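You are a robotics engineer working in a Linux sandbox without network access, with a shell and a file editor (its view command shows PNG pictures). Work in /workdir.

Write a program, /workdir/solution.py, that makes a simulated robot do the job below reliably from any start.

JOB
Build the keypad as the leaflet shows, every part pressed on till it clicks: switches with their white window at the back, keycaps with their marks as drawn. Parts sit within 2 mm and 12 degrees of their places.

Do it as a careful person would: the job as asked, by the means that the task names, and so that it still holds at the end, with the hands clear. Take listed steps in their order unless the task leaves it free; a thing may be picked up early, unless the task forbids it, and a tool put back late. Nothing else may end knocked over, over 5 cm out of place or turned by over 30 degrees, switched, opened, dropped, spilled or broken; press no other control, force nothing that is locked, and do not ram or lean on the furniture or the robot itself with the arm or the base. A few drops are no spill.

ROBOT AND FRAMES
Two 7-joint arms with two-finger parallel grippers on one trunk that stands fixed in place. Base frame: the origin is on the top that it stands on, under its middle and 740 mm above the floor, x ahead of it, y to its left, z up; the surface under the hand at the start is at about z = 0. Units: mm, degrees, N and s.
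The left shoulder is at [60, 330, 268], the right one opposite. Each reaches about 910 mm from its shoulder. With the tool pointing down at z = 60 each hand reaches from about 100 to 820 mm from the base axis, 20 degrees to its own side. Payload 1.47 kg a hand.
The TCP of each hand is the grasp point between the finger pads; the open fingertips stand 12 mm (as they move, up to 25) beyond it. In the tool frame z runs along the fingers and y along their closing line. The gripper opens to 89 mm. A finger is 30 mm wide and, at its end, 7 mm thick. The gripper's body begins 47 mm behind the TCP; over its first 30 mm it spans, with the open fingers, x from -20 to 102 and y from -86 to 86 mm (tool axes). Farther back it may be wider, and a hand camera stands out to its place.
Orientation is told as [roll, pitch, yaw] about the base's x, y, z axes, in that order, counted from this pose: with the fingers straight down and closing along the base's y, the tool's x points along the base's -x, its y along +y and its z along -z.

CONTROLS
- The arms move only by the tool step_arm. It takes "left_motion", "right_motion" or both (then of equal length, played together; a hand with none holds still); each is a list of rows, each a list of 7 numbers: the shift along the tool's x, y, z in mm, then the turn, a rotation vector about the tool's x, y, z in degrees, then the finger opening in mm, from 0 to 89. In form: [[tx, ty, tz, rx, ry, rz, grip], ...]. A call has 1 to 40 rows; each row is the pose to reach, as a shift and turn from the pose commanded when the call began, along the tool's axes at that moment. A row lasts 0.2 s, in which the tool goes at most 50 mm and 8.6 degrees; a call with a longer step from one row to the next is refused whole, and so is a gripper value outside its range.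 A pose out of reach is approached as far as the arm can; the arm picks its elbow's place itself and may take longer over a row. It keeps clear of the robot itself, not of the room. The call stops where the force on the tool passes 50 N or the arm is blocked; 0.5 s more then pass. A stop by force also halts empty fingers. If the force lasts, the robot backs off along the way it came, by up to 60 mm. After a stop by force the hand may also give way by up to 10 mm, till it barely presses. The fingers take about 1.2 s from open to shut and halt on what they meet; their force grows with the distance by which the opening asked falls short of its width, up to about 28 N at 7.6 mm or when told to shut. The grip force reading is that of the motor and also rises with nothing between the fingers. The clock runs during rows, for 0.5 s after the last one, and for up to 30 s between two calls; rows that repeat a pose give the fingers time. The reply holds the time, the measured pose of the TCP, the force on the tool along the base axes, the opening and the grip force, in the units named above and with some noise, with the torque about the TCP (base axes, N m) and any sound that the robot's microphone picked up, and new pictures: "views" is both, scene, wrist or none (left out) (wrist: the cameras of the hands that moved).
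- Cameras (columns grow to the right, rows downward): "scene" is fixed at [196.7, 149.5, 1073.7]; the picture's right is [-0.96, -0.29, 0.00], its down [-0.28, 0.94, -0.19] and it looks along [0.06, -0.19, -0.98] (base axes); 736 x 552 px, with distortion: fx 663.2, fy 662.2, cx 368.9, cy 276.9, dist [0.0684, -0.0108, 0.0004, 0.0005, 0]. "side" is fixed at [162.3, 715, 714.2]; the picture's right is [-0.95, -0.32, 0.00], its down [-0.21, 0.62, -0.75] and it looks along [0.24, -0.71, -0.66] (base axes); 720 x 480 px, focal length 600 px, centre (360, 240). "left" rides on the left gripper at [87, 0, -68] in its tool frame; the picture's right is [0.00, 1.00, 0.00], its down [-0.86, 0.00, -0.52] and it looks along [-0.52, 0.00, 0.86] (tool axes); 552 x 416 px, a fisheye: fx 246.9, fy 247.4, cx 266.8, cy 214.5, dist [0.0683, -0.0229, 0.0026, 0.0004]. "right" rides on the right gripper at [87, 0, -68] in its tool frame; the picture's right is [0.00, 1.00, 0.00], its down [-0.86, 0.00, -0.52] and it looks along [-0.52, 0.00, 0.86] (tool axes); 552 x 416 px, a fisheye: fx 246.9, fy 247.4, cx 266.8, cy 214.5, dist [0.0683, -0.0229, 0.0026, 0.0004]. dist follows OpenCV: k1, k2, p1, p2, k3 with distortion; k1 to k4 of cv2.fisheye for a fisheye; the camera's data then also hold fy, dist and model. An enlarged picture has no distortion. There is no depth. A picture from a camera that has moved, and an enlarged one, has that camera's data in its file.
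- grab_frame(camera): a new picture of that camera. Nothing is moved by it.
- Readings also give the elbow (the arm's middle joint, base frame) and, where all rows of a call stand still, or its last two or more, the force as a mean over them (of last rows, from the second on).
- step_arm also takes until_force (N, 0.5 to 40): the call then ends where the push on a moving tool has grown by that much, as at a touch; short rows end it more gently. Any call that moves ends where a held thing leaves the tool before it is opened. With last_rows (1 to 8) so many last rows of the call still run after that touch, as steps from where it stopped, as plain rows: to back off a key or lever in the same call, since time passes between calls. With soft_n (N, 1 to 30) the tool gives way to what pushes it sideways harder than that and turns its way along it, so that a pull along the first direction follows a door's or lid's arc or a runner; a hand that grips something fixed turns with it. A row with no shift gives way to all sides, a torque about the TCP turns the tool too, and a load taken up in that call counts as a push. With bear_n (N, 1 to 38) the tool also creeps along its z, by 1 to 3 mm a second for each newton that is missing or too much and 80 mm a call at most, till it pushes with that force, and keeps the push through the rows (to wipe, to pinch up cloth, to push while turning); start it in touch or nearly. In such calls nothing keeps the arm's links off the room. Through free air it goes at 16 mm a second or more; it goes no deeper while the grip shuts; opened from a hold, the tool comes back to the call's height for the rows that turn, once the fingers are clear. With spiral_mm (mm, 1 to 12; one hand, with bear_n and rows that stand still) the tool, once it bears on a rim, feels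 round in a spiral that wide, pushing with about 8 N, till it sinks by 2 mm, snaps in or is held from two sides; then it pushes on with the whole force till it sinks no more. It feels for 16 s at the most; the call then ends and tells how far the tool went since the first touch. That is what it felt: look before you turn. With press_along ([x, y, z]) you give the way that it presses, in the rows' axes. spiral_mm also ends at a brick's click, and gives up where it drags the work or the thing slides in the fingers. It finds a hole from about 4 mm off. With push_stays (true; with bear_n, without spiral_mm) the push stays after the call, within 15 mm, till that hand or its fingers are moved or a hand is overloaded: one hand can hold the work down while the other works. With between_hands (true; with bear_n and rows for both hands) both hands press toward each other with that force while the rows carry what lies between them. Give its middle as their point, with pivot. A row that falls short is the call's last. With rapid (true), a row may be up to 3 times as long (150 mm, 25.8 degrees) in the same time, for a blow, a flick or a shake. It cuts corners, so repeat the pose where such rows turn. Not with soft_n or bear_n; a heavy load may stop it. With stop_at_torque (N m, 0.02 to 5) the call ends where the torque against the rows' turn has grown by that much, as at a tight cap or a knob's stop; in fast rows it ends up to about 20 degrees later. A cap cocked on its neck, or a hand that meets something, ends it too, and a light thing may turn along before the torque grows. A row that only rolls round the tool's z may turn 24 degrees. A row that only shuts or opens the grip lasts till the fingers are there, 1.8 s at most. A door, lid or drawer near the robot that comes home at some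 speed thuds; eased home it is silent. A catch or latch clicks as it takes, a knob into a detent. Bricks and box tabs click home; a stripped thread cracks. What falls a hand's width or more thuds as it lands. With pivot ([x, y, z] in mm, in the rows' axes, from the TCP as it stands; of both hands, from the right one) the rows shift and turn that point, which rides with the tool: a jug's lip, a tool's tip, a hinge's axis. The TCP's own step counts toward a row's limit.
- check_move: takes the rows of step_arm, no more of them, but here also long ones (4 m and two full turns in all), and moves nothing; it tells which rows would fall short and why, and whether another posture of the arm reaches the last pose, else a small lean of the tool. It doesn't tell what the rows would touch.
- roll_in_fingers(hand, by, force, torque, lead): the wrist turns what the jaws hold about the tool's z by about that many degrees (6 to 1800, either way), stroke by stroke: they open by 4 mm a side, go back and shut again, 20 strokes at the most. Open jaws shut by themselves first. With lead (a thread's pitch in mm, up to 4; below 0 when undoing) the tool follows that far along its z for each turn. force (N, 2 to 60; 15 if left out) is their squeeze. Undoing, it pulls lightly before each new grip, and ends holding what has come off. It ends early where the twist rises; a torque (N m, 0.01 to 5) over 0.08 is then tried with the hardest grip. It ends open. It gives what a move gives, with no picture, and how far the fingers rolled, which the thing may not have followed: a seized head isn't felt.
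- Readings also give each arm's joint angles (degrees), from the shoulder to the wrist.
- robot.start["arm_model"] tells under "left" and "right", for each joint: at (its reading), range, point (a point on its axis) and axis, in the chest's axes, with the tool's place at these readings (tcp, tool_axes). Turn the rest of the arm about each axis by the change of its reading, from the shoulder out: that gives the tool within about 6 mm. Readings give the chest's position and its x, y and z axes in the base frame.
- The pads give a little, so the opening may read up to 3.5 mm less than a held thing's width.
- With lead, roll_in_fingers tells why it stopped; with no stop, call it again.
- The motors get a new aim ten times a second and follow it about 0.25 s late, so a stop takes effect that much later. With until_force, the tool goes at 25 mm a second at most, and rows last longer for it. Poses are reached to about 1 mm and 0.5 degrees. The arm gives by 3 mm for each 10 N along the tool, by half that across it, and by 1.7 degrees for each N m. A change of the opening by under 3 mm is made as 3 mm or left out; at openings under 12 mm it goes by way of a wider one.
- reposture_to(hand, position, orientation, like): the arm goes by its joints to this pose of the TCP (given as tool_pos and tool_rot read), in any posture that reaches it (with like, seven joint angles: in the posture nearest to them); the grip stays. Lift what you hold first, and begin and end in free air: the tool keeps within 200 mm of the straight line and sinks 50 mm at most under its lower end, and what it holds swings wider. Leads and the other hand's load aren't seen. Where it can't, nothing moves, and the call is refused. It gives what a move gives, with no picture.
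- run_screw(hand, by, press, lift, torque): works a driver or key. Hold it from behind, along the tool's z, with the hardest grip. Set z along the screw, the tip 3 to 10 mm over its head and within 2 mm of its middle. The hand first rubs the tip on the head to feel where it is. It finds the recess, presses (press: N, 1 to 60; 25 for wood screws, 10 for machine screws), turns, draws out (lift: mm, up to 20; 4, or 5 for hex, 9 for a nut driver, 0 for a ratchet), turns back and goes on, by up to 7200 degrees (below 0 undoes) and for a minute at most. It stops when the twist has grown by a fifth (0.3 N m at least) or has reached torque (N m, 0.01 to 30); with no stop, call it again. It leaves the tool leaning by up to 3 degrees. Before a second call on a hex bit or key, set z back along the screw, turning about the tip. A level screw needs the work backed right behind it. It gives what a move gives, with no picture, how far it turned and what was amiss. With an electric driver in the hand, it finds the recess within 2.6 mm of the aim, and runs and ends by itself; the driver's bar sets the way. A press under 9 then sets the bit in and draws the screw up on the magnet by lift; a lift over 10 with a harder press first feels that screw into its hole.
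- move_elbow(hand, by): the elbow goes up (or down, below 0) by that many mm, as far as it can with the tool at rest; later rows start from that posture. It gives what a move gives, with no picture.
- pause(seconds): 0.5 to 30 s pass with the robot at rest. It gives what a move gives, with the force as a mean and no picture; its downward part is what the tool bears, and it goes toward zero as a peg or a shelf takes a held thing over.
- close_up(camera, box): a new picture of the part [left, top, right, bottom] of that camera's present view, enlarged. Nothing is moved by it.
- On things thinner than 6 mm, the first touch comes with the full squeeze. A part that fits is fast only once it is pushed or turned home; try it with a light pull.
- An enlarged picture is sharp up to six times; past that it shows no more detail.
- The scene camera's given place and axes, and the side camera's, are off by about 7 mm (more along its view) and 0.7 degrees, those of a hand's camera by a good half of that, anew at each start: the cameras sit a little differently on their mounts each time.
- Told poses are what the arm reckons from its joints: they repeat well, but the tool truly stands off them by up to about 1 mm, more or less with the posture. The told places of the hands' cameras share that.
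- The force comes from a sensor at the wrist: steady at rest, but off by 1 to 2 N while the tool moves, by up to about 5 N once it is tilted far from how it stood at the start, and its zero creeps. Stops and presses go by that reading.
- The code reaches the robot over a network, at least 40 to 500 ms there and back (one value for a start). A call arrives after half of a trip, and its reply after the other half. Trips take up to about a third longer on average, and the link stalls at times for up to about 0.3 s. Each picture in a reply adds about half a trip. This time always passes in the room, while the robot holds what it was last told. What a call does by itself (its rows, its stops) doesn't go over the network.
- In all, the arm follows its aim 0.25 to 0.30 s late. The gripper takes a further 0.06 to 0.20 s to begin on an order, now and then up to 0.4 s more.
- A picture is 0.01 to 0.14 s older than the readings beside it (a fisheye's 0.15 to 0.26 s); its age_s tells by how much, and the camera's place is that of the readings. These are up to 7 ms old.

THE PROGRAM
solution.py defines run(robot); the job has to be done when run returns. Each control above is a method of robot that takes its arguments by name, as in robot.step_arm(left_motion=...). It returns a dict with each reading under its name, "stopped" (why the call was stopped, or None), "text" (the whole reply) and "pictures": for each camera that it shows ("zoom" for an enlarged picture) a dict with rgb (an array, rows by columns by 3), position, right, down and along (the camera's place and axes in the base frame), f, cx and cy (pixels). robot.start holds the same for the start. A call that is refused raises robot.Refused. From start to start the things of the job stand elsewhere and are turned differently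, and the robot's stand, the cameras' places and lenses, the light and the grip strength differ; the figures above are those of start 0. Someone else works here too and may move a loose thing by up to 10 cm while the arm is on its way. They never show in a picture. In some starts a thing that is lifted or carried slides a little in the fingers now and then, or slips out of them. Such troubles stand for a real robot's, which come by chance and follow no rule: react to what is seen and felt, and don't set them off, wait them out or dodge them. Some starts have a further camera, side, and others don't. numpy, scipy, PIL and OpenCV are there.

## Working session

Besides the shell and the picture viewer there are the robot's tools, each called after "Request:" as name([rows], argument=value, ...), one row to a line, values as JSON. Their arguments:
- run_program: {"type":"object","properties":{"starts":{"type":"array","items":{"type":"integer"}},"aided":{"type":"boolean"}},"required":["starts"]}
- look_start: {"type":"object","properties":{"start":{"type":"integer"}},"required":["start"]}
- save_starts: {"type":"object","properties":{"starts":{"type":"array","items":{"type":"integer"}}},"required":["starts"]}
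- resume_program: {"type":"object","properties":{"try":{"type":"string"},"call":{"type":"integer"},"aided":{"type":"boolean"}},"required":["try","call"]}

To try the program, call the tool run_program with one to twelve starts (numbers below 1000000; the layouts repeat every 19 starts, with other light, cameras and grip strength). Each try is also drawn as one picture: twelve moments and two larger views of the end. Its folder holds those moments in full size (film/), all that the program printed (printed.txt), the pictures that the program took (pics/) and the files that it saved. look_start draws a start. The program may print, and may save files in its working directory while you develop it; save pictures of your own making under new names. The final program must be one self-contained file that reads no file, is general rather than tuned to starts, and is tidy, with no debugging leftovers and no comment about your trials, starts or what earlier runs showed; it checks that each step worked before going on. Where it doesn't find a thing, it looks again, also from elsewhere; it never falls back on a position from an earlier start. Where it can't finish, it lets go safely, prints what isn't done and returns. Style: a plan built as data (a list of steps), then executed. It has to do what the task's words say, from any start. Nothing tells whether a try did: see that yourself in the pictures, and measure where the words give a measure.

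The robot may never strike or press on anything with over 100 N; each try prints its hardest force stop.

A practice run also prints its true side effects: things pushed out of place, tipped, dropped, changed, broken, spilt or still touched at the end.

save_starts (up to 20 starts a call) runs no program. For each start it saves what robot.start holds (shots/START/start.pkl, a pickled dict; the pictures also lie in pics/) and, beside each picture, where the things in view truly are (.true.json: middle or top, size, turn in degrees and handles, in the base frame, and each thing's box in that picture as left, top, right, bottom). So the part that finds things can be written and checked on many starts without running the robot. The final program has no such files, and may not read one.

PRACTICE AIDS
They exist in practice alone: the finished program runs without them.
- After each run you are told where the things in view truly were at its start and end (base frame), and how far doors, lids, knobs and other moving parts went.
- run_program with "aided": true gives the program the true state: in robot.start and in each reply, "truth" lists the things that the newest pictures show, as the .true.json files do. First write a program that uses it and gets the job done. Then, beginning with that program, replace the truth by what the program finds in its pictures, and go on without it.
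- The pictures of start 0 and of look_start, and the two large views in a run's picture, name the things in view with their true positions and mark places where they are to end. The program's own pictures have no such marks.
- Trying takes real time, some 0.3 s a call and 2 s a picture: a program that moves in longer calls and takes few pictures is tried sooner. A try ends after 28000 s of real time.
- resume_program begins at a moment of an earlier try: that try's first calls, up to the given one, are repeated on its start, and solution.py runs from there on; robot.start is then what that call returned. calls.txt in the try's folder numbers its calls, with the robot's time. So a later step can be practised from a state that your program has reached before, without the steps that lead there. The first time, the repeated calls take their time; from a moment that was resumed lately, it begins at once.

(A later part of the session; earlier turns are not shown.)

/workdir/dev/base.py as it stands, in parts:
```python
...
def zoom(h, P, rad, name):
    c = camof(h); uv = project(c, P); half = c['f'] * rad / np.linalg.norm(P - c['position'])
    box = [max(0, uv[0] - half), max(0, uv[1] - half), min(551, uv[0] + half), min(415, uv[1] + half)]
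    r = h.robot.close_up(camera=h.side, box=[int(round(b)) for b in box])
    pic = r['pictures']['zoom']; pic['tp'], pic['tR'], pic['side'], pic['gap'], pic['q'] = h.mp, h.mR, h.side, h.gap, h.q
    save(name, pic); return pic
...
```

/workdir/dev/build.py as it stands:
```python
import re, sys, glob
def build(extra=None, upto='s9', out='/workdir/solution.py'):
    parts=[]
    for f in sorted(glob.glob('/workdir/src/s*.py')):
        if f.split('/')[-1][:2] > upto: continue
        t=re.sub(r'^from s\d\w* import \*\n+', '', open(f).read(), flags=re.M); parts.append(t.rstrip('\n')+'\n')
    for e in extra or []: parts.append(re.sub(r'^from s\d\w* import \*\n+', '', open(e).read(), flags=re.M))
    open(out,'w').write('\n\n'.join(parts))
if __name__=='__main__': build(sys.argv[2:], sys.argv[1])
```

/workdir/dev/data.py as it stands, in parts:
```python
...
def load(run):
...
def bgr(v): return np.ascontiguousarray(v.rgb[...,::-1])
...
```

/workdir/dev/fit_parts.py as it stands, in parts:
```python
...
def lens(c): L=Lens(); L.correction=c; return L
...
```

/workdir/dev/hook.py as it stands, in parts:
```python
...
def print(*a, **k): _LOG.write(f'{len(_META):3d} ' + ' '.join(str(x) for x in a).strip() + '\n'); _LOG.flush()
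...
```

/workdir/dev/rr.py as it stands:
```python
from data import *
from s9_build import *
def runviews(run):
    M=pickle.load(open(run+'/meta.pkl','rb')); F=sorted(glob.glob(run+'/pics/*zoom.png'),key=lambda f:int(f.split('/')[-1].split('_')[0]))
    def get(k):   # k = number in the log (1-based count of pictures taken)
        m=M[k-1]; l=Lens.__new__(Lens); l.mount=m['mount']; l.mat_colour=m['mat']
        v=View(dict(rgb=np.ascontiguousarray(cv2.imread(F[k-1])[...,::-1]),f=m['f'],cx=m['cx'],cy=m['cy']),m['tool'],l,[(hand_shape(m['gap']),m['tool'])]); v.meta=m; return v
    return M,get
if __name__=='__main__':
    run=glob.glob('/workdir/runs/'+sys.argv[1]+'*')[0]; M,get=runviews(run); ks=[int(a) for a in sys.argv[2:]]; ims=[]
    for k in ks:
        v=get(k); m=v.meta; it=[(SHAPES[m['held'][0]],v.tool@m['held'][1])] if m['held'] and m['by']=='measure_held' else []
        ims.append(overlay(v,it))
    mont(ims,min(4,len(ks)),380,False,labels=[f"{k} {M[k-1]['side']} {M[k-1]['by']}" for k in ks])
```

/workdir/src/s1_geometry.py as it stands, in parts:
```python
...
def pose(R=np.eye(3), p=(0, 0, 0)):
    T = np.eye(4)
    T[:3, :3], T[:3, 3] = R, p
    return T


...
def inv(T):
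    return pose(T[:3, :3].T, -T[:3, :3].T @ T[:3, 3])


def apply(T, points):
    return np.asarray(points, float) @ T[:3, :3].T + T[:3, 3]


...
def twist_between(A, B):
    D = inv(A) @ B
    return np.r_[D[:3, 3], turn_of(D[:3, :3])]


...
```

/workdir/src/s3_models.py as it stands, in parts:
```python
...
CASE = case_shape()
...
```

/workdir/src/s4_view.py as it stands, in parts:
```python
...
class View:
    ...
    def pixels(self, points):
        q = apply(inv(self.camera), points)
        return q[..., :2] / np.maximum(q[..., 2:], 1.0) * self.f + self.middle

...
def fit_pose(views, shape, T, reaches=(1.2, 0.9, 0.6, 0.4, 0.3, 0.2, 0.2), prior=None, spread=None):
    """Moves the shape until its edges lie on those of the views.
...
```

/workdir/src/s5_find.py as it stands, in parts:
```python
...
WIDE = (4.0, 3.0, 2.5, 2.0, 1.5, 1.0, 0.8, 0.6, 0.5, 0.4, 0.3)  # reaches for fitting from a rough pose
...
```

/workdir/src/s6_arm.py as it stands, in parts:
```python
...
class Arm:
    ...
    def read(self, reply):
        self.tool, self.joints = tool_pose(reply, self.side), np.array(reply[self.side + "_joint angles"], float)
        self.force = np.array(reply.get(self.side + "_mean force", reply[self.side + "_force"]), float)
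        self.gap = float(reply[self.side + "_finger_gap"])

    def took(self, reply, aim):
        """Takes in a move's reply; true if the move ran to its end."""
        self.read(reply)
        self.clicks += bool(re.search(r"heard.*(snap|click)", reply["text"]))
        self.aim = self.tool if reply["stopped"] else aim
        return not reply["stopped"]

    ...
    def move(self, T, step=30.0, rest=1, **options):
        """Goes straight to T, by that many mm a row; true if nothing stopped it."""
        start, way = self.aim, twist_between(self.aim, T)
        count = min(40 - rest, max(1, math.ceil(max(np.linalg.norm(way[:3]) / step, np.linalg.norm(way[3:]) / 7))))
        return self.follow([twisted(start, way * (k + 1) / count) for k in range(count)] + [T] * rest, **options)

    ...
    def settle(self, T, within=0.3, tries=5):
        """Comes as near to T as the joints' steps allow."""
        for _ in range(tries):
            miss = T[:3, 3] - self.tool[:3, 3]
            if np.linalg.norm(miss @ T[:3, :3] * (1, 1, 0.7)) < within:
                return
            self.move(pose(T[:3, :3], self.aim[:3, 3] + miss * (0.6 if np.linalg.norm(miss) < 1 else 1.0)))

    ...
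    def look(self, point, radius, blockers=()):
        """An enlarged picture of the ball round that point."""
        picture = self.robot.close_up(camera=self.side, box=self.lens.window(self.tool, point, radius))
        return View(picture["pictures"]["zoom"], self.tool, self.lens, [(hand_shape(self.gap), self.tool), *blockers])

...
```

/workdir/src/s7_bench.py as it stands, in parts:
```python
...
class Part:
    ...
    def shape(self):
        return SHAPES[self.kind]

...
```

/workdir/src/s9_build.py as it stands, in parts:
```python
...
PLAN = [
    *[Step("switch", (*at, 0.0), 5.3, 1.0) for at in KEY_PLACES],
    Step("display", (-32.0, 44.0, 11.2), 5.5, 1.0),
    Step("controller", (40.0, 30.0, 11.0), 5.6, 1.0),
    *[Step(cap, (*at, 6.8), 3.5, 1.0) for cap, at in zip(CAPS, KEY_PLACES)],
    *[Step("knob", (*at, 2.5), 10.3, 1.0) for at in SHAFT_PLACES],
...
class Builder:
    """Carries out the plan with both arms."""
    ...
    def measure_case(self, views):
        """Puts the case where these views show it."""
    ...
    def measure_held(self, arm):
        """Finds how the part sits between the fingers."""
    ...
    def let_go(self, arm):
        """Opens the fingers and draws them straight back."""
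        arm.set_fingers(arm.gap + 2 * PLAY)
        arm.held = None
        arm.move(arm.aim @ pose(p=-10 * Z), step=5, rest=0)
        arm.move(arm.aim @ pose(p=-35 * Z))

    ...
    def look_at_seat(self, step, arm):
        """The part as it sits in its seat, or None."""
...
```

View /workdir/runs/017_start3/film.png

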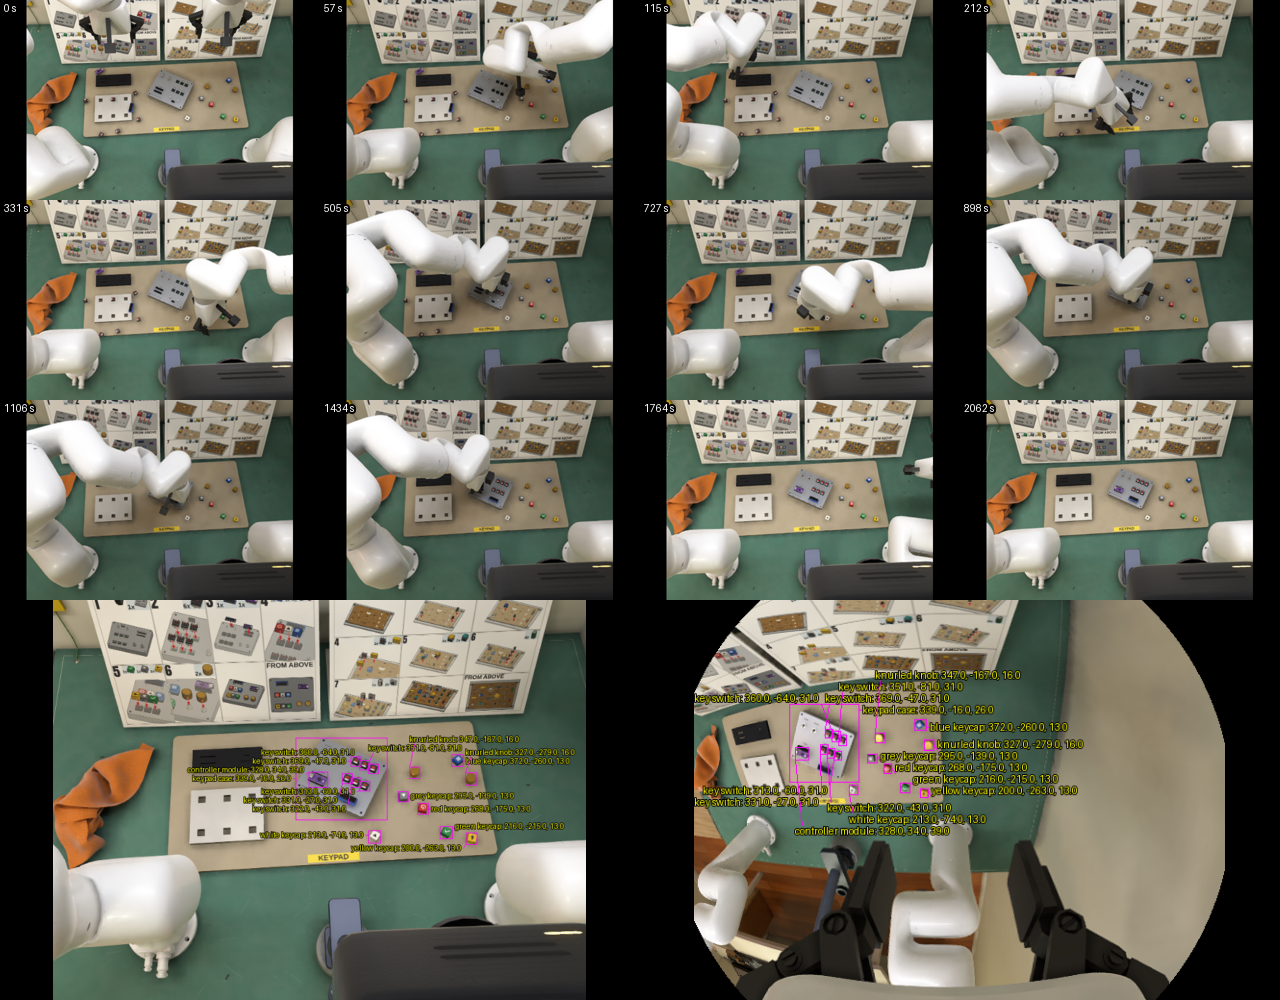

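```bash
cd /workdir; dev/lg 017_start3 "." 135 147 | grep -v "singles\|arrived\|room"; dev/lg 017_start3 "." 186 204 | grep -v "singles\|arrived\|room" | tail -n +16 | grep -v "201 press "; echo; dev/lg 017_start11 "." 151 186 | grep -v "singles\|arrived\|room\|18. press " | cut -c1-120
```

```text
135 case 1 [-0. -0.13 -0.01 -0.08 -0.06 0.01] 29.57 0.77
135 seated [-0.07 0.14 0.3 -0.45 -0.08 0.13] 0.82
135 ==== step display (-32.0, 44.0, 11.2)
135 pick left display [263.34 144.77 15.94] 0.66 7.46 10.8 [0. -2.5 1.92] [0. 0. -1.]
137 refit 0.89 [0.01 0.03 0.96 0.54 -0.74 -0.09]
139 shut [-0.07 0.19 0.22 0.02 0.08 -0.11] 10.9 10.8 [0.35 -0.31 0.24]
140 held 10.9 [0.03 0.2 0.] [0.07 -0.11 -0.37] 0.84 [0.84, 0.83, 0.82]
141 case 1 [0.55 0.83 -0.39 0.04 -0.16 -0.07] 29.18 0.72
142 held 10.9 [0.07 0.11 -0.14] [-0.03 0.13 -0.08] 0.85 [0.85, 0.84, 0.84]
143 case 2 [-0.02 0.02 0.17 0.01 -0.11 0.] 29.36 0.71
143 peck [0. 0.] [-0.01 0.18] [-0.54 0.24] 5.55 [0.46 -1.41 -6.43]
143 peck [0.55 0.] [0.39 0.08] [0.22 0.4] 5.56 [1.35 -2.8 -3.54]
143 peck [0.28 0.48] [0.86 0.74] [0.53 0.35] 5.46 [1.7 -1.04 -5.07]
143 peck [-0.27 0.48] [-0.31 0.68] [-0.49 0.55] 5.66 [1.78 -0.04 -5.76]
143 peck [-0.55 0.] [-0.5 0.11] [-0.63 0.29] 5.65 [1.29 -2.38 -5.96]
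143 peck [-0.28 -0.48] [-0.2 -0.17] [-0.37 -0.07] 5.44 [0.84 -1.7 -4.23]
143 peck [0.28 -0.48] [0.34 -0.23] [-0.06 -0.13] 5.24 [2.21 -0.78 -4.87]
143 peck [1.1 0.] [0.7 0.03] [0.89 0.16] 5.05 [-0.34 -1.19 -5.16]
143 peck [0.89 0.65] [0.63 0.74] [0.19 0.76] 5.37 [1.39 -0.15 -2.58]
143 peck [0.34 1.05] [0.91 0.82] [0.42 1.2] 5.27 [1.63 -1.3 -4.11]
143 peck [-0.34 1.05] [-0.03 0.99] [-0.61 1.19] 5.36 [0.63 0.02 -2.24]
143 peck [-0.89 0.65] [-0.75 0.92] [-1.1 1.11] 5.76 [1.94 -0.71 -5.39]
143 peck [-1.1 0.] [-1.55 -0.58] [-1.51 0.99] 5.96 [-0.05 -1.48 -4.67]
143 peck [-0.89 -0.65] [0.06 -0.54] [-1.37 -0.45] 5.56 [1.55 -1.8 -6.78]
143 peck [-0.34 -1.05] [-0.45 -1.28] [-0.89 -0.82] 5.65 [1.06 -2.42 -7.2]
143 peck [0.34 -1.05] [0.47 -1.67] [0.32 0.58] 5.15 [0.07 2.38 -3.15]
143 peck [0.89 -0.65] [0.85 0.29] [0.17 0.31] 5.24 [-0.47 1.17 -2.38]
143 peck [1.7 0.] [2.26 -0.24] [1.62 0.67] 5.36 [0.71 -1.44 -5.01]
143 peck [1.53 0.74] [1.7 0.62] [0.82 0.88] 5.27 [-0.4 -2.8 -4.37]
143 peck [1.06 1.33] [0.73 1.14] [0.78 1.01] 5.67 [-0.62 -0.81 -3.04]
143 peck [0.38 1.66] [0.38 1.33] [0.35 1.69] 6.08 [1.29 -2.68 -6.14]
143 peck [-0.38 1.66] [-0.5 1.58] [-0.33 1.49] 5.07 [0.49 -1.38 -4.43]
143 peck [-1.06 1.33] [-1.14 1.24] [-1.66 1.98] 5.76 [0.15 -0.68 -3.68]
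143 peck [-1.53 0.74] [-0.74 1.14] [-1.2 0.71] 5.36 [3.87 -3.11 -7.94]
143 peck [-1.7 0.] [-2.03 0.02] [-1.97 0.33] 5.56 [0.96 -1.52 -5.04]
143 peck [-1.53 -0.74] [-0.85 -1.18] [-0.9 0.21] 5.15 [1.89 -0.17 -4.56]
143 peck [-1.06 -1.33] [-1.03 -1.09] [-1.02 -0.86] 5.55 [1.59 -0.23 -4.33]
143 peck [-0.38 -1.66] [-0.57 -2.13] [-0.51 -1.81] 3.15 [-0.1 0.03 0.01]
143 press 0.0 0.0 [0. 0. 0.]
143 press 1.2 0.49 [-0.23 0.22 0.]
143 press 1.3 2.58 [-0.65 0.73 0.]
143 press 1.3 4.9 [-1.26 1.62 0.01]
143 press 1.4 7.3 [-2.11 2.56 0.01]
143 press 1.4 8.86 [-2.7 1.75 0.01]
143 press 1.4 11.01 [-3.28 2.49 0.01]
143 press 1.4 12.71 [-2.18 3.33 0.01]
143 press 1.5 15.05 [-2.74 4.28 0.01]
143 press 1.6 16.53 [-3.35 3.34 0.01]
143 press 1.7 18.22 [-2.06 4.02 0.01]
143 pressed False 1.7 [-2.02 4. 18.23]
143 height 0.45 [-1. -1.65]
145 case 1 [0.16 -0.55 0.21 0.04 -0.05 -0.11] 29.56 0.75
145 seated [-0.09 -0.13 1.29 -1. -1.47 0.67] 0.46
145 press 0.0 0.0 [0. 0. 0.]
145 press 0.1 1.99 [-0.5 0.83 0.]
145 press 0.1 4.3 [-1.21 1.85 0.01]
145 press 0.2 5.76 [-1.95 1.11 0.01]
145 press 0.2 7.34 [-0.81 1.93 0.01]
145 press 0.3 9.72 [-1.43 2.91 0.01]
145 press 0.3 12.13 [-2.13 3.91 0.02]
145 press 0.3 13.54 [-2.82 3.09 0.01]
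145 press 0.4 15.13 [-1.61 3.83 0.01]
145 press 0.4 16.45 [-2.26 2.85 0.01]
145 press 0.4 18.81 [-2.87 3.8 0.02]
145 press 0.4 19.42 [-1.64 2.44 0.01]
145 press 0.5 21.79 [-2.23 3.4 0.01]
145 press 0.5 24.17 [-2.89 4.39 0.02]
145 press 0.5 24.93 [-1.7 3.22 0.01]
145 press 0.5 27.17 [-2.27 4.11 0.02]
145 press 0.5 28.68 [-2.99 3.22 0.02]
145 press 0.9 30.35 [-1.94 4.01 0.01]
145 press 0.9 31.89 [-2.4 3.07 0.01]
145 press 0.9 34.08 [-3. 3.98 0.02]
145 pressed False 0.9 [-2.91 3.9 34.1]
147 case 1 [-0.35 -1.13 -0.31 -0.18 0.1 0.23] 29.25 0.78
147 seated [-1.05 0.12 -1.11 3.73 0.38 1.08] 0.5
147 ==== step controller (40.0, 30.0, 11.0)
147 pick left controller [434.36 278.69 14.13] 0.28 7.51 17.8 [16.5 0. -5.93] [0. 0. -1.]
186 press 3.2 18.29 [-1.64 -3.19 0.]
186 press 3.2 20.54 [-2.32 -4.14 0.]
186 press 3.2 21.8 [-2.52 -3.16 0.]
186 press 3.2 23.4 [-1.44 -3.84 0.]
186 press 3.3 24.59 [-1.69 -2.83 0.]
186 press 3.3 26.79 [-2.27 -3.74 0.]
186 press 3.3 28.07 [-2.64 -2.96 0.]
186 press 3.3 30.29 [-3.27 -3.81 0.]
186 press 3.3 31.03 [-2.08 -3.01 0.]
186 press 3.5 33.25 [-2.68 -3.9 0.]
186 pressed False 3.5 [-2.66 -3.9 33.25]
188 case 1 [0.26 -0.95 0.09 -0.09 -0.05 0.] 29.44 0.72
188 seated [-0.14 -0.12 -0.28 -0.06 -0.61 0.52] 0.4
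188 Trouble: the controller isn't home.
201 inspect left 3 [330. 30. 33.38] controller 0.81 0.19 [327.33 33.86 40.52] 0.31 61.9
201 ==== step controller (40.0, 30.0, 11.0)
201 pressed False 2.7 [-3.68 4.04 32.18]
203 case 1 [0.74 -0.1 1.08 -0.14 -0.04 0.19] 29.46 0.73
203 seated [-0.19 -0.15 -0.45 -1.14 0.05 0.27] 0.44
203 Trouble: the controller isn't home.

151 case 1 [0.26 -0.12 -0.16 0.03 -0.05 0.02] 30.08 0.78
151 seated [0.13 -0.08 0.37 -0.12 4.46 0.12] 0.8
151 ==== step display (-32.0, 44.0, 11.2)
151 pick right display [431.97 3.15 11.23] 30.63 8.46 39.9 [0. 13.43 -7.83] [-0. -0.26 -0.97]
153 refit 0.87 [0.03 -0.75 -0.5 -0.56 -0.07 0.11]
155 shut [-0.66 -0.78 -0.19 0.11 -0.17 0.12] 40.0 39.9 [-0.03 -0.42 0.5]
156 held 40.0 [-0.22 0. -0.3] [0.38 0.16 -0.15] 0.85 [0.85, 0.84, 0.59]
157 case 1 [-0.23 0.42 -0.11 -0.01 0.03 0.01] 29.97 0.69
158 held 40.0 [0.04 -0.04 -0.04] [0.2 -0.68 0.18] 0.77 [0.77, 0.55, 0.55]
159 case 2 [0.23 -0.46 -0.43 -0.1 0. 0.05] 29.54 0.67
159 peck [0. 0.] [-0.17 -0.03] [-0. -0.47] 4.81 [-3.15 -0.54 -3.26]
159 peck [0.55 0.] [0.08 0.03] [0.77 0.04] 6.35 [-4.66 -0.91 -6.42]
159 peck [0.28 0.48] [0.01 0.45] [0.19 1.03] 5.08 [-3.09 0.65 -3.89]
159 peck [-0.27 0.48] [-1.24 1.52] [-0.3 0.33] 4.38 [-4.14 0.35 -4.91]
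159 peck [-0.55 0.] [-0.71 -0.24] [-0.06 0.16] 4.71 [-2.68 -0.35 -3.97]
159 peck [-0.28 -0.48] [-0.56 0.29] [-0.19 -1.05] 4.68 [-3.7 1.72 -3.53]
159 peck [0.28 -0.48] [0.37 -0.46] [-0.03 -0.47] 4.81 [-1.1 -0.39 -2.72]
159 peck [1.1 0.] [2.14 -0.04] [1.11 0.04] 4.41 [-2.17 -0.27 -3.09]
159 peck [0.89 0.65] [0.33 0.93] [0.94 0.91] 4.01 [-3.27 1.37 -4.34]
159 peck [0.34 1.05] [-0.17 1.01] [1.12 1.59] 4.72 [-2.99 -0.51 -4.62]
159 peck [-0.34 1.05] [-0.2 0.52] [0.4 0.85] 4.61 [1.46 -0.2 -3.4]
159 peck [-0.89 0.65] [-0.97 0.66] [0.03 0.96] 4.05 [1.33 -0.54 -3.92]
159 peck [-1.1 0.] [-1.35 -0.13] [0.14 0.2] 3.88 [-0.49 -0.41 -3.44]
159 peck [-0.89 -0.65] [-0.88 -1.84] [-0.49 0.07] 4.38 [-1.49 -0.32 -2.66]
159 peck [-0.34 -1.05] [-0.48 -0.54] [-0.18 -1.46] 4.44 [-3.69 0.51 -2.43]
159 peck [0.34 -1.05] [0.1 -0.62] [-0.01 -1.2] 3.94 [-4.06 0.38 -2.63]
159 peck [0.89 -0.65] [1.12 -0.47] [0.43 -0.29] 3.85 [-3.23 0.15 -2.18]
159 press 0.0 0.0 [0. 0. 0.]
159 press 0.2 1.53 [-0.35 -0.43 0.]
159 press 1.1 1.14 [0.69 0.27 -0.]
159 press 1.9 3.54 [-0.88 -1.15 0.]
159 press 1.9 4.13 [0.53 -0.25 -0.]
159 press 2.3 5.63 [0.23 -0.57 0.]
159 press 2.4 6.26 [0.07 -0.89 0.]
159 pressed True 4.3 [0.63 0.46 3.58]
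159 height -1.29 [0.55 -0.21]
161 case 1 [-0.1 0.55 0.42 0.14 -0.03 -0.11] 29.96 0.69
161 seated [-0.24 -0.1 0.01 0.72 0.07 -0.22] 0.88
161 ==== step controller (40.0, 30.0, 11.0)
161 pick right controller [340.42 158.53 13.87] 0.33 4.94 17.8 [1.5 0. -2.93] [0. 0. -1.]
163 refit 0.72 [0.49 0.46 -0.05 -0.79 -0.43 -0.05]
165 shut [0.13 -0.06 -0.24 -0.17 0.22 -0.01] 17.9 17.8 [-0.12 -0.43 1.15]
166 held 17.9 [-0.15 0.14 -0.42] [-0.14 0.07 0.5] 0.6 [0.6, 0.59, 0.44]
167 case 1 [0.24 1.09 -0.05 -0.04 -0.08 -0.01] 29.92 0.66
168 held 17.9 [0. -0.05 0.09] [-0.15 0.29 0.16] 0.67 [0.67, 0.65, 0.67]
169 case 2 [-0.04 -0.18 -0.06 0.1 0.02 -0.16] 29.85 0.58
169 peck [0. 0.] [-0.91 1.14] [-0.32 -0.15] 4.88 [-0.93 -1.08 -3.51]
169 peck [0.55 0.] [-0.03 0.18] [0.72 -0.12] 4.59 [-0.06 -1.15 -4.13]
169 peck [0.28 0.48] [0.06 0.89] [0.07 0.16] 4.48 [-0.88 -1.09 -3.99]
169 peck [-0.27 0.48] [-0.37 0.07] [-0.44 0.19] 4.49 [0.28 -3.85 -4.04]
169 peck [-0.55 0.] [-0.66 -0.27] [-0.93 -0.09] 5.19 [0.21 -1.65 -3.4]
169 peck [-0.28 -0.48] [-0.92 -1.23] [-0.37 -0.35] 4.58 [-1.32 -0.73 -3.13]
169 peck [0.28 -0.48] [0.04 -1.49] [0.79 -0.65] 4.79 [0.45 -1.01 -4.11]
169 peck [1.1 0.] [0.96 0.02] [0.75 -0.02] 4.79 [-0.79 -1.05 -3.86]
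169 peck [0.89 0.65] [0.75 -0.02] [0.75 -0.02] 4.99 [0.03 -2.63 -3.57]
169 peck [0.34 1.05] [0.3 0.62] [0.17 0.54] 4.89 [-0.91 -1.87 -3.27]
169 peck [-0.34 1.05] [-0.62 1.48] [-0.04 0.91] 4.58 [0.73 -1.72 -4.66]
169 peck [-0.89 0.65] [-0.77 0.9] [-0.99 0.85] 4.78 [0.46 -1.05 -2.61]
169 peck [-1.1 0.] [-1.15 -0.14] [-1.45 0.66] 4.88 [-0.69 2.37 -3.13]
169 peck [-0.89 -0.65] [-0.79 -0.75] [-1.2 -0.33] 4.89 [0.2 -0.45 -3.62]
169 peck [-0.34 -1.05] [-0.17 -1.12] [-0.5 -0.83] 4.69 [0.63 -2.28 -4.07]
169 peck [0.34 -1.05] [0.49 -0.99] [0.08 -0.98] 4.89 [1. 0.68 -3.01]
169 peck [0.89 -0.65] [0.42 -0.86] [0.62 -0.51] 4.89 [-1.06 -3.71 -4.13]
169 peck [1.7 0.] [1.57 -0.03] [1.57 -0.04] 4.89 [0.69 -1.42 -5.39]
169 peck [1.53 0.74] [0.76 0.8] [1.61 0.89] 5.19 [0.89 -0.61 -2.73]
169 peck [1.06 1.33] [0.94 1.07] [1.81 1.25] 4.79 [0.83 -0.81 -2.85]
169 peck [0.38 1.66] [0.62 1.46] [0.65 1.55] 5.08 [1.06 -1.72 -5.09]
169 peck [-0.38 1.66] [-0.59 1.58] [-0.25 1.69] 5.08 [0.95 -1.28 -5.05]
169 peck [-1.06 1.33] [-1.23 0.71] [-1.56 1.01] 4.69 [0.85 -4.34 -5.54]
169 peck [-1.53 0.74] [-1.25 1.44] [-1.42 0.76] 4.78 [1.12 0.31 -4.15]
169 peck [-1.7 0.] [-1.53 -0.03] [-1.67 0.21] 4.88 [0.48 -0.78 -3.11]
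169 peck [-1.53 -0.74] [-1.85 0.36] [-1.56 -0.55] 4.99 [0.6 0.51 -3.55]
169 peck [-1.06 -1.33] [-1.14 -1.69] [-1. -1.94] 4.69 [0.86 -1.6 -3.6]
169 peck [-0.38 -1.66] [0.54 -1.21] [-1.05 -1.72] 4.69 [0.7 -1.13 -3.72]
169 peck [0.38 -1.66] [0.23 -1.95] [0.66 -1.14] 4.89 [0.74 -1.4 -5.43]
169 peck [1.06 -1.33] [0.69 -2.18] [1.3 -0.69] 4.99 [0.02 -1.28 -4.28]
169 peck [1.53 -0.74] [1.54 -0.54] [1.8 -0.72] 4.99 [1.06 -1.57 -4.99]
169 Trouble: the controller doesn't go in.
179 ==== step controller (40.0, 30.0, 11.0)
180 held 17.9 [-0.12 0.23 0.05] [-0.03 0.13 -0.76] 0.72 [0.72, 0.71, 0.71]
181 case 1 [0.47 -0.1 1.35 0.01 -0.04 -0.05] 30.04 0.63
182 held 17.9 [0.01 -0.04 0.12] [-0.12 0.2 -0.16] 0.69 [0.69, 0.68, 0.67]
183 case 2 [-0.03 -0. -0.1 0.01 0.02 0.02] 29.94 0.65
183 peck [0. 0.] [-0.16 -0.31] [-0.18 0.32] 4.62 [0.36 -1.03 -3.73]
183 peck [0.55 0.] [0.69 0.07] [0.52 0.22] 5.12 [0.28 -0.46 -3.3]
183 peck [0.28 0.48] [-0.21 0.22] [0.3 0.18] 4.32 [0.08 -4.25 -5.28]
183 peck [-0.27 0.48] [0.62 0.19] [-0.55 0.12] 4.92 [0.7 -1.39 -3.]
183 peck [-0.55 0.] [-0.55 0.12] [-1.15 -0.13] 5.02 [0.45 -1.03 -3.3]
183 peck [-0.28 -0.48] [-0.46 0.09] [-0.9 0.01] 5.12 [-0.69 2.4 -3.05]
183 peck [0.28 -0.48] [0.49 0.12] [-0.48 -0.32] 5.02 [0.8 1.09 -2.76]
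183 peck [1.1 0.] [0.76 -0.38] [0.63 0.6] 4.82 [0.54 -1.83 -5.5]
183 peck [0.89 0.65] [0.4 0.15] [1.41 1.1] 4.92 [0.34 -0.94 -2.52]
183 peck [0.34 1.05] [0.39 1.19] [0.42 1.29] 4.92 [0.64 -0.91 -2.5]
183 peck [-0.34 1.05] [-0.69 0.36] [0.27 0.08] 4.62 [-0.17 -3.83 -4.28]
183 peck [-0.89 0.65] [-0.44 0.5] [-1.61 0.43] 4.42 [0.76 -3.97 -4.45]
183 peck [-1.1 0.] [-1.03 0.26] [-1.43 -0.04] 4.92 [0.25 -1.14 -3.18]
183 peck [-0.89 -0.65] [-0.78 -0.65] [-1.19 0.1] 4.52 [0.33 1.09 -3.29]
183 peck [-0.34 -1.05] [-0.15 -1.36] [-0.73 -0.14] 5.32 [0.22 2.46 -1.96]
183 peck [0.34 -1.05] [0.67 -1.39] [0.03 -0.37] 4.52 [0.85 -1.49 -3.96]
183 peck [0.89 -0.65] [0.78 -0.69] [1.72 -0.66] 4.72 [-0.37 -0.42 -1.89]
183 peck [1.7 0.] [1.66 0.19] [1.65 -0.54] 5.02 [0.2 -0.85 -2.51]
183 peck [1.53 0.74] [1.87 0.55] [0.88 0.74] 4.82 [-0.12 -0.69 -2.94]
183 peck [1.06 1.33] [1.96 1.56] [0.92 1.56] 4.92 [1.41 -0.53 -4.53]
183 peck [0.38 1.66] [0.98 1.43] [-0.25 2.22] 3.82 [0.46 1.09 -0.49]
183 pressed False 2.6 [-2.77 -3.38 17.3]
183 height 0.12 [0.19 2.29]
185 case 1 [0.39 -0.28 0.03 0.02 -0.05 -0.3] 29.97 0.65
185 seated [-0.04 -0.62 2.5 1.56 1.58 -0.09] 0.37
185 Trouble: the controller isn't home.
```

```bash
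cd /workdir/dev; python rr.py 017_start3 170 171 172 173 184 185 187 145; cp v.png v1.png;  python rr.py 017_start11 166 168 169 170 180 181 184 159
```

```text
(no output)
```

View /workdir/dev/v1.png

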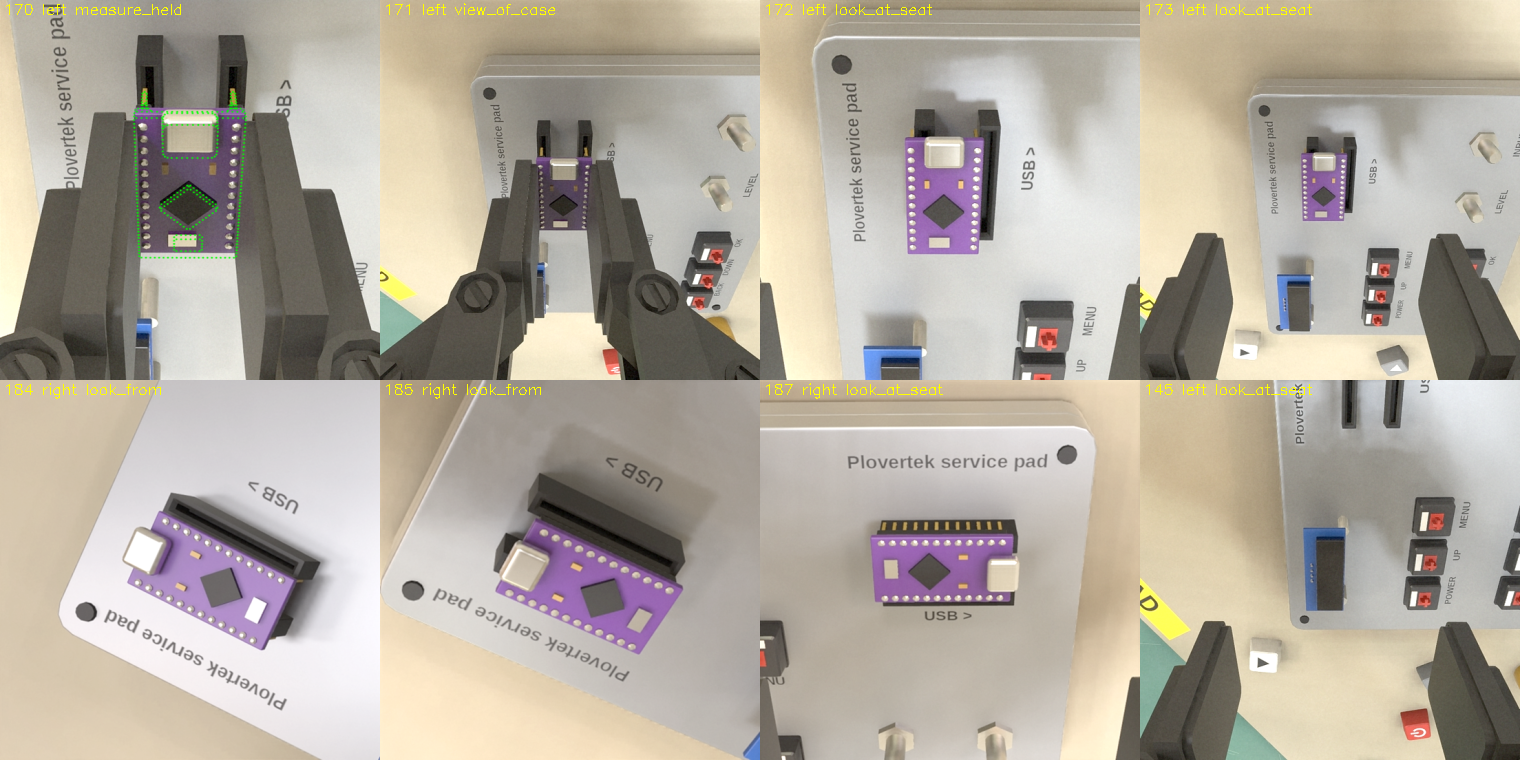

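```bash
cd /workdir/dev; cat > q5.py <<'E'
from rr import *
ims=[]
for run,ks in (('017_start3',(77-1,130,184,185)),('017_start17',(76,116,168,170))):
    M,get=runviews('/workdir/runs/'+run)
    F=sorted(glob.glob('/workdir/runs/'+run+'/pics/*zoom.png'),key=lambda f:int(f.split('/')[-1].split('_')[0]))
    print({k:F[k-1].split('/')[-1] for k in (143,159,169,171)})
M,get=runviews('/workdir/runs/017_start3')
def flat(v,C,x,y,z,s=24):
    g=np.stack(np.meshgrid(np.arange(*x,1/s),np.arange(*y[::-1],-1/s)),-1); P=apply(C,np.dstack([g,np.full(g.shape[:2],z)]))
    im=cv2.remap(bgr(v),*np.float32(np.moveaxis(v.pixels(P),-1,0)),cv2.INTER_CUBIC); return (255*np.clip(im/110,0,1)**.8).astype(np.uint8)
for k in (172,184,185):
    v=get(k); C=fit_pose([v],CASE,v.meta['case'],WIDE+(.2,.2),v.meta['case'],(9,9,2,.1,.1,3)); ims.append(flat(v,C,(20,60),(17,27),8.65))
v=get(142); C=v.meta['case']; ims.append(flat(v,C,(-52,-12),(44,54),8.65))
cv2.imwrite('v.png',np.vstack(ims))
E
python q5.py; cd ..; for k in 159 169; do ls runs/017_start11/pics/*zoom.png | sed 's/.*\///' | sort -n | sed -n ${k}p; done
```

```text
{143: '609_zoom.png', 159: '932_zoom.png', 169: '975_zoom.png', 171: '978_zoom.png'}
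{143: '610_zoom.png', 159: '668_zoom.png', 169: '698_zoom.png', 171: '720_zoom.png'}
685_zoom.png
860_zoom.png
```

View /workdir/dev/v.png

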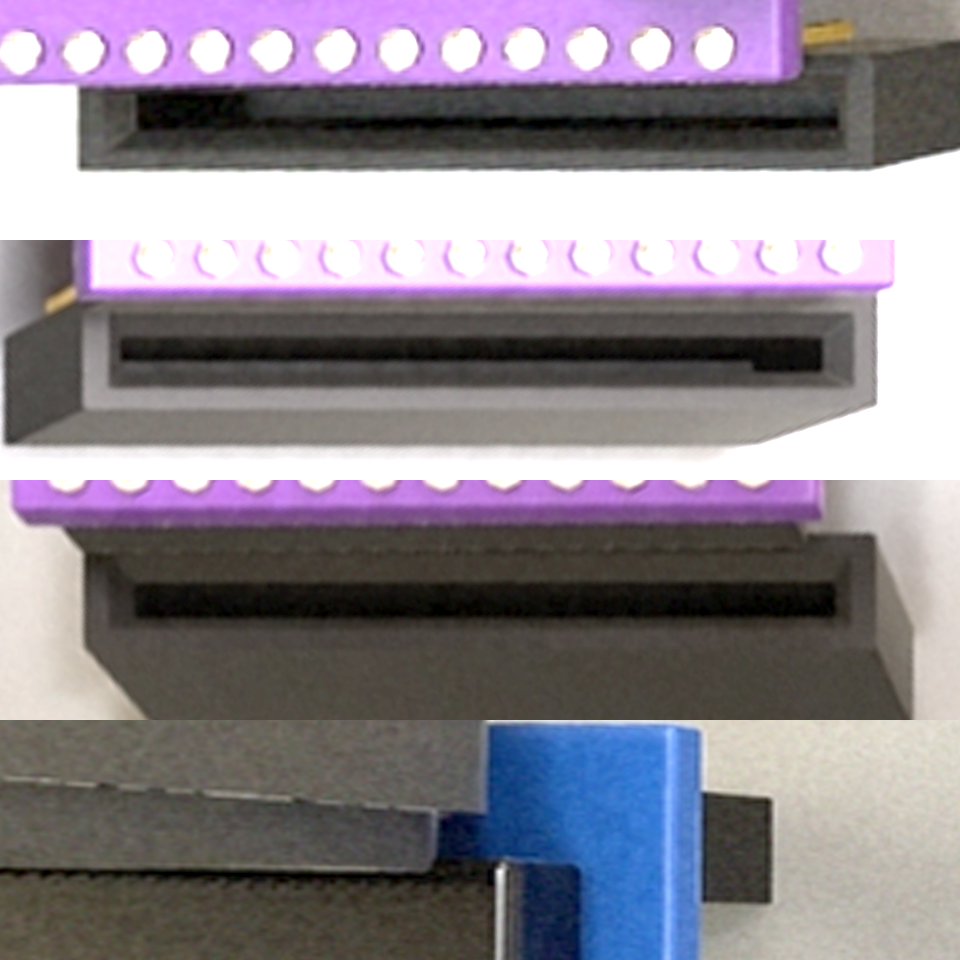

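```bash
cd /workdir; cat > dev/x4.py <<'E'
import pickle, glob, json, sys
np.set_printoptions(suppress=True, linewidth=250, precision=2)
def run(robot):
    import os
    n=int(os.getcwd().split('start')[-1]); cfg=json.load(open('/workdir/dev/x4.json'))
    m=pickle.load(open(f'/workdir/runs/017_start{n}/meta.pkl','rb'))[cfg['k']-1]
    class R:
        Refused=robot.Refused; start=pickle.load(open(f'/workdir/shots/{n}/start.pkl','rb'))
        def __getattr__(s,k): return getattr(robot,k)
    B=Builder(R()); r=robot.pause(seconds=0.5)
    for a in B.arms: a.read(r); a.aim=a.tool
    arm=[a for a in B.arms if a.side==m['side']][0]; arm.lens.mount=m['mount']; arm.lens.mat_colour=m['mat']; arm.opening=0.0; arm.width=arm.gap
    arm.held=Part(*m['held']); B.bench.case=m['case']; step=[s for s in PLAN if s.kind==arm.held.kind][0]
    B.measure_case([arm.look(B.bench.case[:3,3],80,[(arm.held.shape,arm.tool@arm.held.pose)])])
    seat=B.bench.case@pose(p=step.place)
    def rel(): return twist_between(seat,arm.tool@arm.held.pose)
    goal=seat@pose(p=(*cfg['off'],step.mouth+1))@inv(arm.held.pose); arm.move(goal); arm.settle(goal); print(rel(),arm.force)
    for opt in cfg['opts']:
        r=robot.step_arm(**{arm.side+'_motion':[[0,0,0,0,0,0,0]]*opt.pop('rows',3)},press_along=(-seat[:3,2]@arm.tool[:3,:3]).tolist(),**opt); arm.took(r,arm.tool)
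        print(r['time_s'],[l for l in r['text'].splitlines() if not re.match(r'(left|right)[_ ]|time_s|chest',l)]); print(rel(),arm.force)
        B.measure_held(arm); print(rel())
    B.let_go(arm); B.look_at_seat(step,arm)
E
python dev/build.py s9 dev/x4.py; echo '{"k":171,"off":[0,0],"opts":[{"bear_n":16,"spiral_mm":2}]}' > dev/x4.json
```

```text
(no output)
```

Request:
resume_program(try="017_start3", call=978, aided=true)

```text
start 3: the program ran to its end; ended at 1343 s after 11 calls; force stops 0; side effects: none; picture: runs/018_start3/film.png
truly, at the start (base frame, mm): keypad case middle [335.0, -15.0, 26.0], turned 62.0 degrees; key switch middle [160.0, 260.0, 17.0], turned 150.0 degrees; key switch middle [170.0, 197.0, 17.0], turned 27.0 degrees; key switch middle [213.0, 118.0, 17.0], turned 15.0 degrees; key switch middle [301.0, 327.0, 17.0], turned -79.0 degrees; key switch middle [302.0, 217.0, 19.0], turned 1.0 degrees; key switch middle [327.0, 129.0, 17.0], turned 117.0 degrees; red keycap middle [266.0, -174.0, 13.0], turned 75.0 degrees; white keycap middle [211.0, -73.0, 13.0], turned -126.0 degrees; blue keycap middle [371.0, -260.0, 13.0], turned -145.0 degrees; yellow keycap middle [199.0, -262.0, 13.0], turned 161.0 degrees; grey keycap middle [293.0, -138.0, 13.0], turned -89.0 degrees; green keycap middle [214.0, -214.0, 13.0], turned -125.0 degrees; knurled knob middle [345.0, -166.0, 16.0], turned 94.0 degrees; knurled knob middle [325.0, -278.0, 16.0], turned 110.0 degrees; controller module middle [435.0, 278.0, 14.0], turned -62.0 degrees
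truly, at the end (base frame, mm): keypad case middle [336.0, -16.0, 26.0], turned 62.0 degrees; key switch middle [367.0, -47.0, 31.0], turned 63.0 degrees; key switch middle [358.0, -64.0, 31.0], turned 62.0 degrees; key switch middle [311.0, -61.0, 31.0], turned 62.0 degrees; key switch middle [349.0, -81.0, 31.0], turned 62.0 degrees; key switch middle [329.0, -27.0, 31.0], turned 62.0 degrees; key switch middle [320.0, -44.0, 31.0], turned 62.0 degrees; red keycap middle [267.0, -175.0, 13.0], turned 75.0 degrees; white keycap middle [212.0, -74.0, 13.0], turned -126.0 degrees; blue keycap middle [372.0, -260.0, 13.0], turned -145.0 degrees; yellow keycap middle [200.0, -263.0, 13.0], turned 161.0 degrees; grey keycap middle [294.0, -139.0, 13.0], turned -89.0 degrees; green keycap middle [215.0, -215.0, 13.0], turned -125.0 degrees; knurled knob middle [346.0, -167.0, 16.0], turned 94.0 degrees; knurled knob middle [326.0, -279.0, 16.0], turned 110.0 degrees; controller module middle [329.0, 34.0, 39.0], turned 62.0 degrees
    case 1 [ 0.54 -0.11  0.17 -0.07 -0.12  0.02] 29.71 0.7
[-0.13 -0.04  6.41 -0.25  0.07  0.31] [-0.2 -0.3  0.3]
1336.3 ['the left tool went since the first touch: [-0.1, 0.0, -4.8]', 'heard: snap', 'stopped in row 3 (left hand): it sank and bears again, or is held from two sides; the commanded pose is now the measured one']
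[-0.41  0.06 -0.59 -0.45 -0.03  0.21] [-1.14  0.08  9.37]
    held 18.0 [-0.32 -0.03  0.39] [ 0.24 -0.32  0.33] 0.68 [0.68, 0.67, 0.68]
[-0.74  0.09 -0.98 -0.21  0.29 -0.12]
    case 1 [-0.4  -0.12 -0.47  0.03  0.07  0.01] 29.24 0.62
    seated [ 0.28  0.06  0.4  -0.5  -0.21  0.32] 0.84
```

```bash
cd /workdir; echo '{"k":171,"off":[1.2,1.3],"opts":[{"bear_n":16,"spiral_mm":2}]}' > dev/x4.json
```

```text
(no output)
```

Request:
resume_program(try="017_start3", call=978, aided=true)

```text
start 3: the program ran to its end; ended at 1350 s after 16 calls; force stops 0; side effects: none; picture: runs/019_start3/film.png
truly, at the start (base frame, mm): keypad case middle [335.0, -15.0, 26.0], turned 62.0 degrees; key switch middle [160.0, 260.0, 17.0], turned 150.0 degrees; key switch middle [170.0, 197.0, 17.0], turned 27.0 degrees; key switch middle [213.0, 118.0, 17.0], turned 15.0 degrees; key switch middle [301.0, 327.0, 17.0], turned -79.0 degrees; key switch middle [302.0, 217.0, 19.0], turned 1.0 degrees; key switch middle [327.0, 129.0, 17.0], turned 117.0 degrees; red keycap middle [266.0, -174.0, 13.0], turned 75.0 degrees; white keycap middle [211.0, -73.0, 13.0], turned -126.0 degrees; blue keycap middle [371.0, -260.0, 13.0], turned -145.0 degrees; yellow keycap middle [199.0, -262.0, 13.0], turned 161.0 degrees; grey keycap middle [293.0, -138.0, 13.0], turned -89.0 degrees; green keycap middle [214.0, -214.0, 13.0], turned -125.0 degrees; knurled knob middle [345.0, -166.0, 16.0], turned 94.0 degrees; knurled knob middle [325.0, -278.0, 16.0], turned 110.0 degrees; controller module middle [435.0, 278.0, 14.0], turned -62.0 degrees
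truly, at the end (base frame, mm): keypad case middle [334.0, -18.0, 26.0], turned 64.0 degrees; key switch middle [365.0, -47.0, 31.0], turned 64.0 degrees; key switch middle [356.0, -65.0, 31.0], turned 64.0 degrees; key switch middle [309.0, -62.0, 31.0], turned 64.0 degrees; key switch middle [348.0, -82.0, 31.0], turned 63.0 degrees; key switch middle [326.0, -28.0, 31.0], turned 63.0 degrees; key switch middle [318.0, -45.0, 31.0], turned 64.0 degrees; red keycap middle [267.0, -175.0, 13.0], turned 75.0 degrees; white keycap middle [212.0, -74.0, 13.0], turned -126.0 degrees; blue keycap middle [372.0, -260.0, 13.0], turned -145.0 degrees; yellow keycap middle [200.0, -263.0, 13.0], turned 161.0 degrees; grey keycap middle [294.0, -139.0, 13.0], turned -89.0 degrees; green keycap middle [215.0, -215.0, 13.0], turned -125.0 degrees; knurled knob middle [346.0, -167.0, 16.0], turned 94.0 degrees; knurled knob middle [326.0, -279.0, 16.0], turned 110.0 degrees; controller module middle [325.0, 32.0, 42.0], turned 63.0 degrees
    case 1 [ 0.55 -0.11  0.17 -0.07 -0.12  0.01] 29.71 0.7
[ 1.23  0.88  6.81  0.05 -0.13  0.32] [ 0.6 -0.8  0.2]
1343.7 ['the left tool went since the first touch: [-4.5, -2.7, -2.7]', 'stopped in row 3 (left hand): it sank and bears again, or is held from two sides; the commanded pose is now the measured one']
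[-3.35  2.21  2.42 -1.25 -0.74  0.52] [ 0.14 -0.4   8.29]
    held 18.0 [-0.16  0.01  0.2 ] [ 0.14 -0.14  0.19] 0.69 [0.69, 0.67, 0.69]
[-3.51  2.19  2.22 -1.1  -0.6   0.33]
    case 1 [-2.53  1.32 -0.51  0.01  0.07  1.26] 29.2 0.61
    seated [ 0.08  0.16  3.37 -1.27 -0.46 -0.53] 0.84
```

```bash
cd /workdir; echo '{"k":171,"off":[0.7,0.8],"opts":[{"bear_n":14,"soft_n":1,"rows":8},{"bear_n":18,"rows":3}]}' > dev/x4.json
```

```text
(no output)
```

Request:
resume_program(try="017_start3", call=978, aided=true)

```text
start 3: the program ran to its end; ended at 1348 s after 18 calls; force stops 0; side effects: none; picture: runs/020_start3/film.png
truly, at the start (base frame, mm): keypad case middle [335.0, -15.0, 26.0], turned 62.0 degrees; key switch middle [160.0, 260.0, 17.0], turned 150.0 degrees; key switch middle [170.0, 197.0, 17.0], turned 27.0 degrees; key switch middle [213.0, 118.0, 17.0], turned 15.0 degrees; key switch middle [301.0, 327.0, 17.0], turned -79.0 degrees; key switch middle [302.0, 217.0, 19.0], turned 1.0 degrees; key switch middle [327.0, 129.0, 17.0], turned 117.0 degrees; red keycap middle [266.0, -174.0, 13.0], turned 75.0 degrees; white keycap middle [211.0, -73.0, 13.0], turned -126.0 degrees; blue keycap middle [371.0, -260.0, 13.0], turned -145.0 degrees; yellow keycap middle [199.0, -262.0, 13.0], turned 161.0 degrees; grey keycap middle [293.0, -138.0, 13.0], turned -89.0 degrees; green keycap middle [214.0, -214.0, 13.0], turned -125.0 degrees; knurled knob middle [345.0, -166.0, 16.0], turned 94.0 degrees; knurled knob middle [325.0, -278.0, 16.0], turned 110.0 degrees; controller module middle [435.0, 278.0, 14.0], turned -62.0 degrees
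truly, at the end (base frame, mm): keypad case middle [336.0, -16.0, 26.0], turned 62.0 degrees; key switch middle [367.0, -47.0, 31.0], turned 63.0 degrees; key switch middle [358.0, -64.0, 31.0], turned 62.0 degrees; key switch middle [311.0, -61.0, 31.0], turned 62.0 degrees; key switch middle [349.0, -81.0, 31.0], turned 62.0 degrees; key switch middle [328.0, -27.0, 31.0], turned 62.0 degrees; key switch middle [320.0, -44.0, 31.0], turned 62.0 degrees; red keycap middle [267.0, -175.0, 13.0], turned 75.0 degrees; white keycap middle [212.0, -74.0, 13.0], turned -125.0 degrees; blue keycap middle [371.0, -260.0, 13.0], turned -145.0 degrees; yellow keycap middle [200.0, -263.0, 13.0], turned 161.0 degrees; grey keycap middle [294.0, -139.0, 13.0], turned -89.0 degrees; green keycap middle [215.0, -215.0, 13.0], turned -125.0 degrees; knurled knob middle [346.0, -167.0, 16.0], turned 94.0 degrees; knurled knob middle [326.0, -279.0, 16.0], turned 110.0 degrees; controller module middle [329.0, 34.0, 39.0], turned 62.0 degrees
    case 1 [ 0.55 -0.11  0.17 -0.07 -0.12  0.01] 29.71 0.7
[ 0.57  0.21  6.81 -0.55  0.07  0.32] [ 2.9 -2.3  1.3]
1338.7 []
[ 0.04  0.05  2.51  0.05 -0.03  0.22] [ 0.08 -0.19 11.04]
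    held 18.0 [-0.18  0.02  0.22] [ 0.23 -0.12  0.27] 0.68 [0.68, 0.66, 0.68]
[-0.15  0.03  2.29  0.28  0.09 -0.06]
1340.9 ['heard: snap']
[-0.29 -0.02 -0.61  0.38 -0.01 -0.06] [ 0.19  0.16 14.11]
    held 18.0 [-0.3  -0.08  0.39] [ 0.07 -0.51  0.06] 0.72 [0.71, 0.7, 0.72]
[-0.58  0.06 -1.    0.45  0.5  -0.12]
    case 1 [-0.23 -0.01 -0.25  0.04  0.06 -0.03] 29.45 0.6
    seated [ 0.23  0.02  0.06 -0.1  -0.39  0.36] 0.83
```

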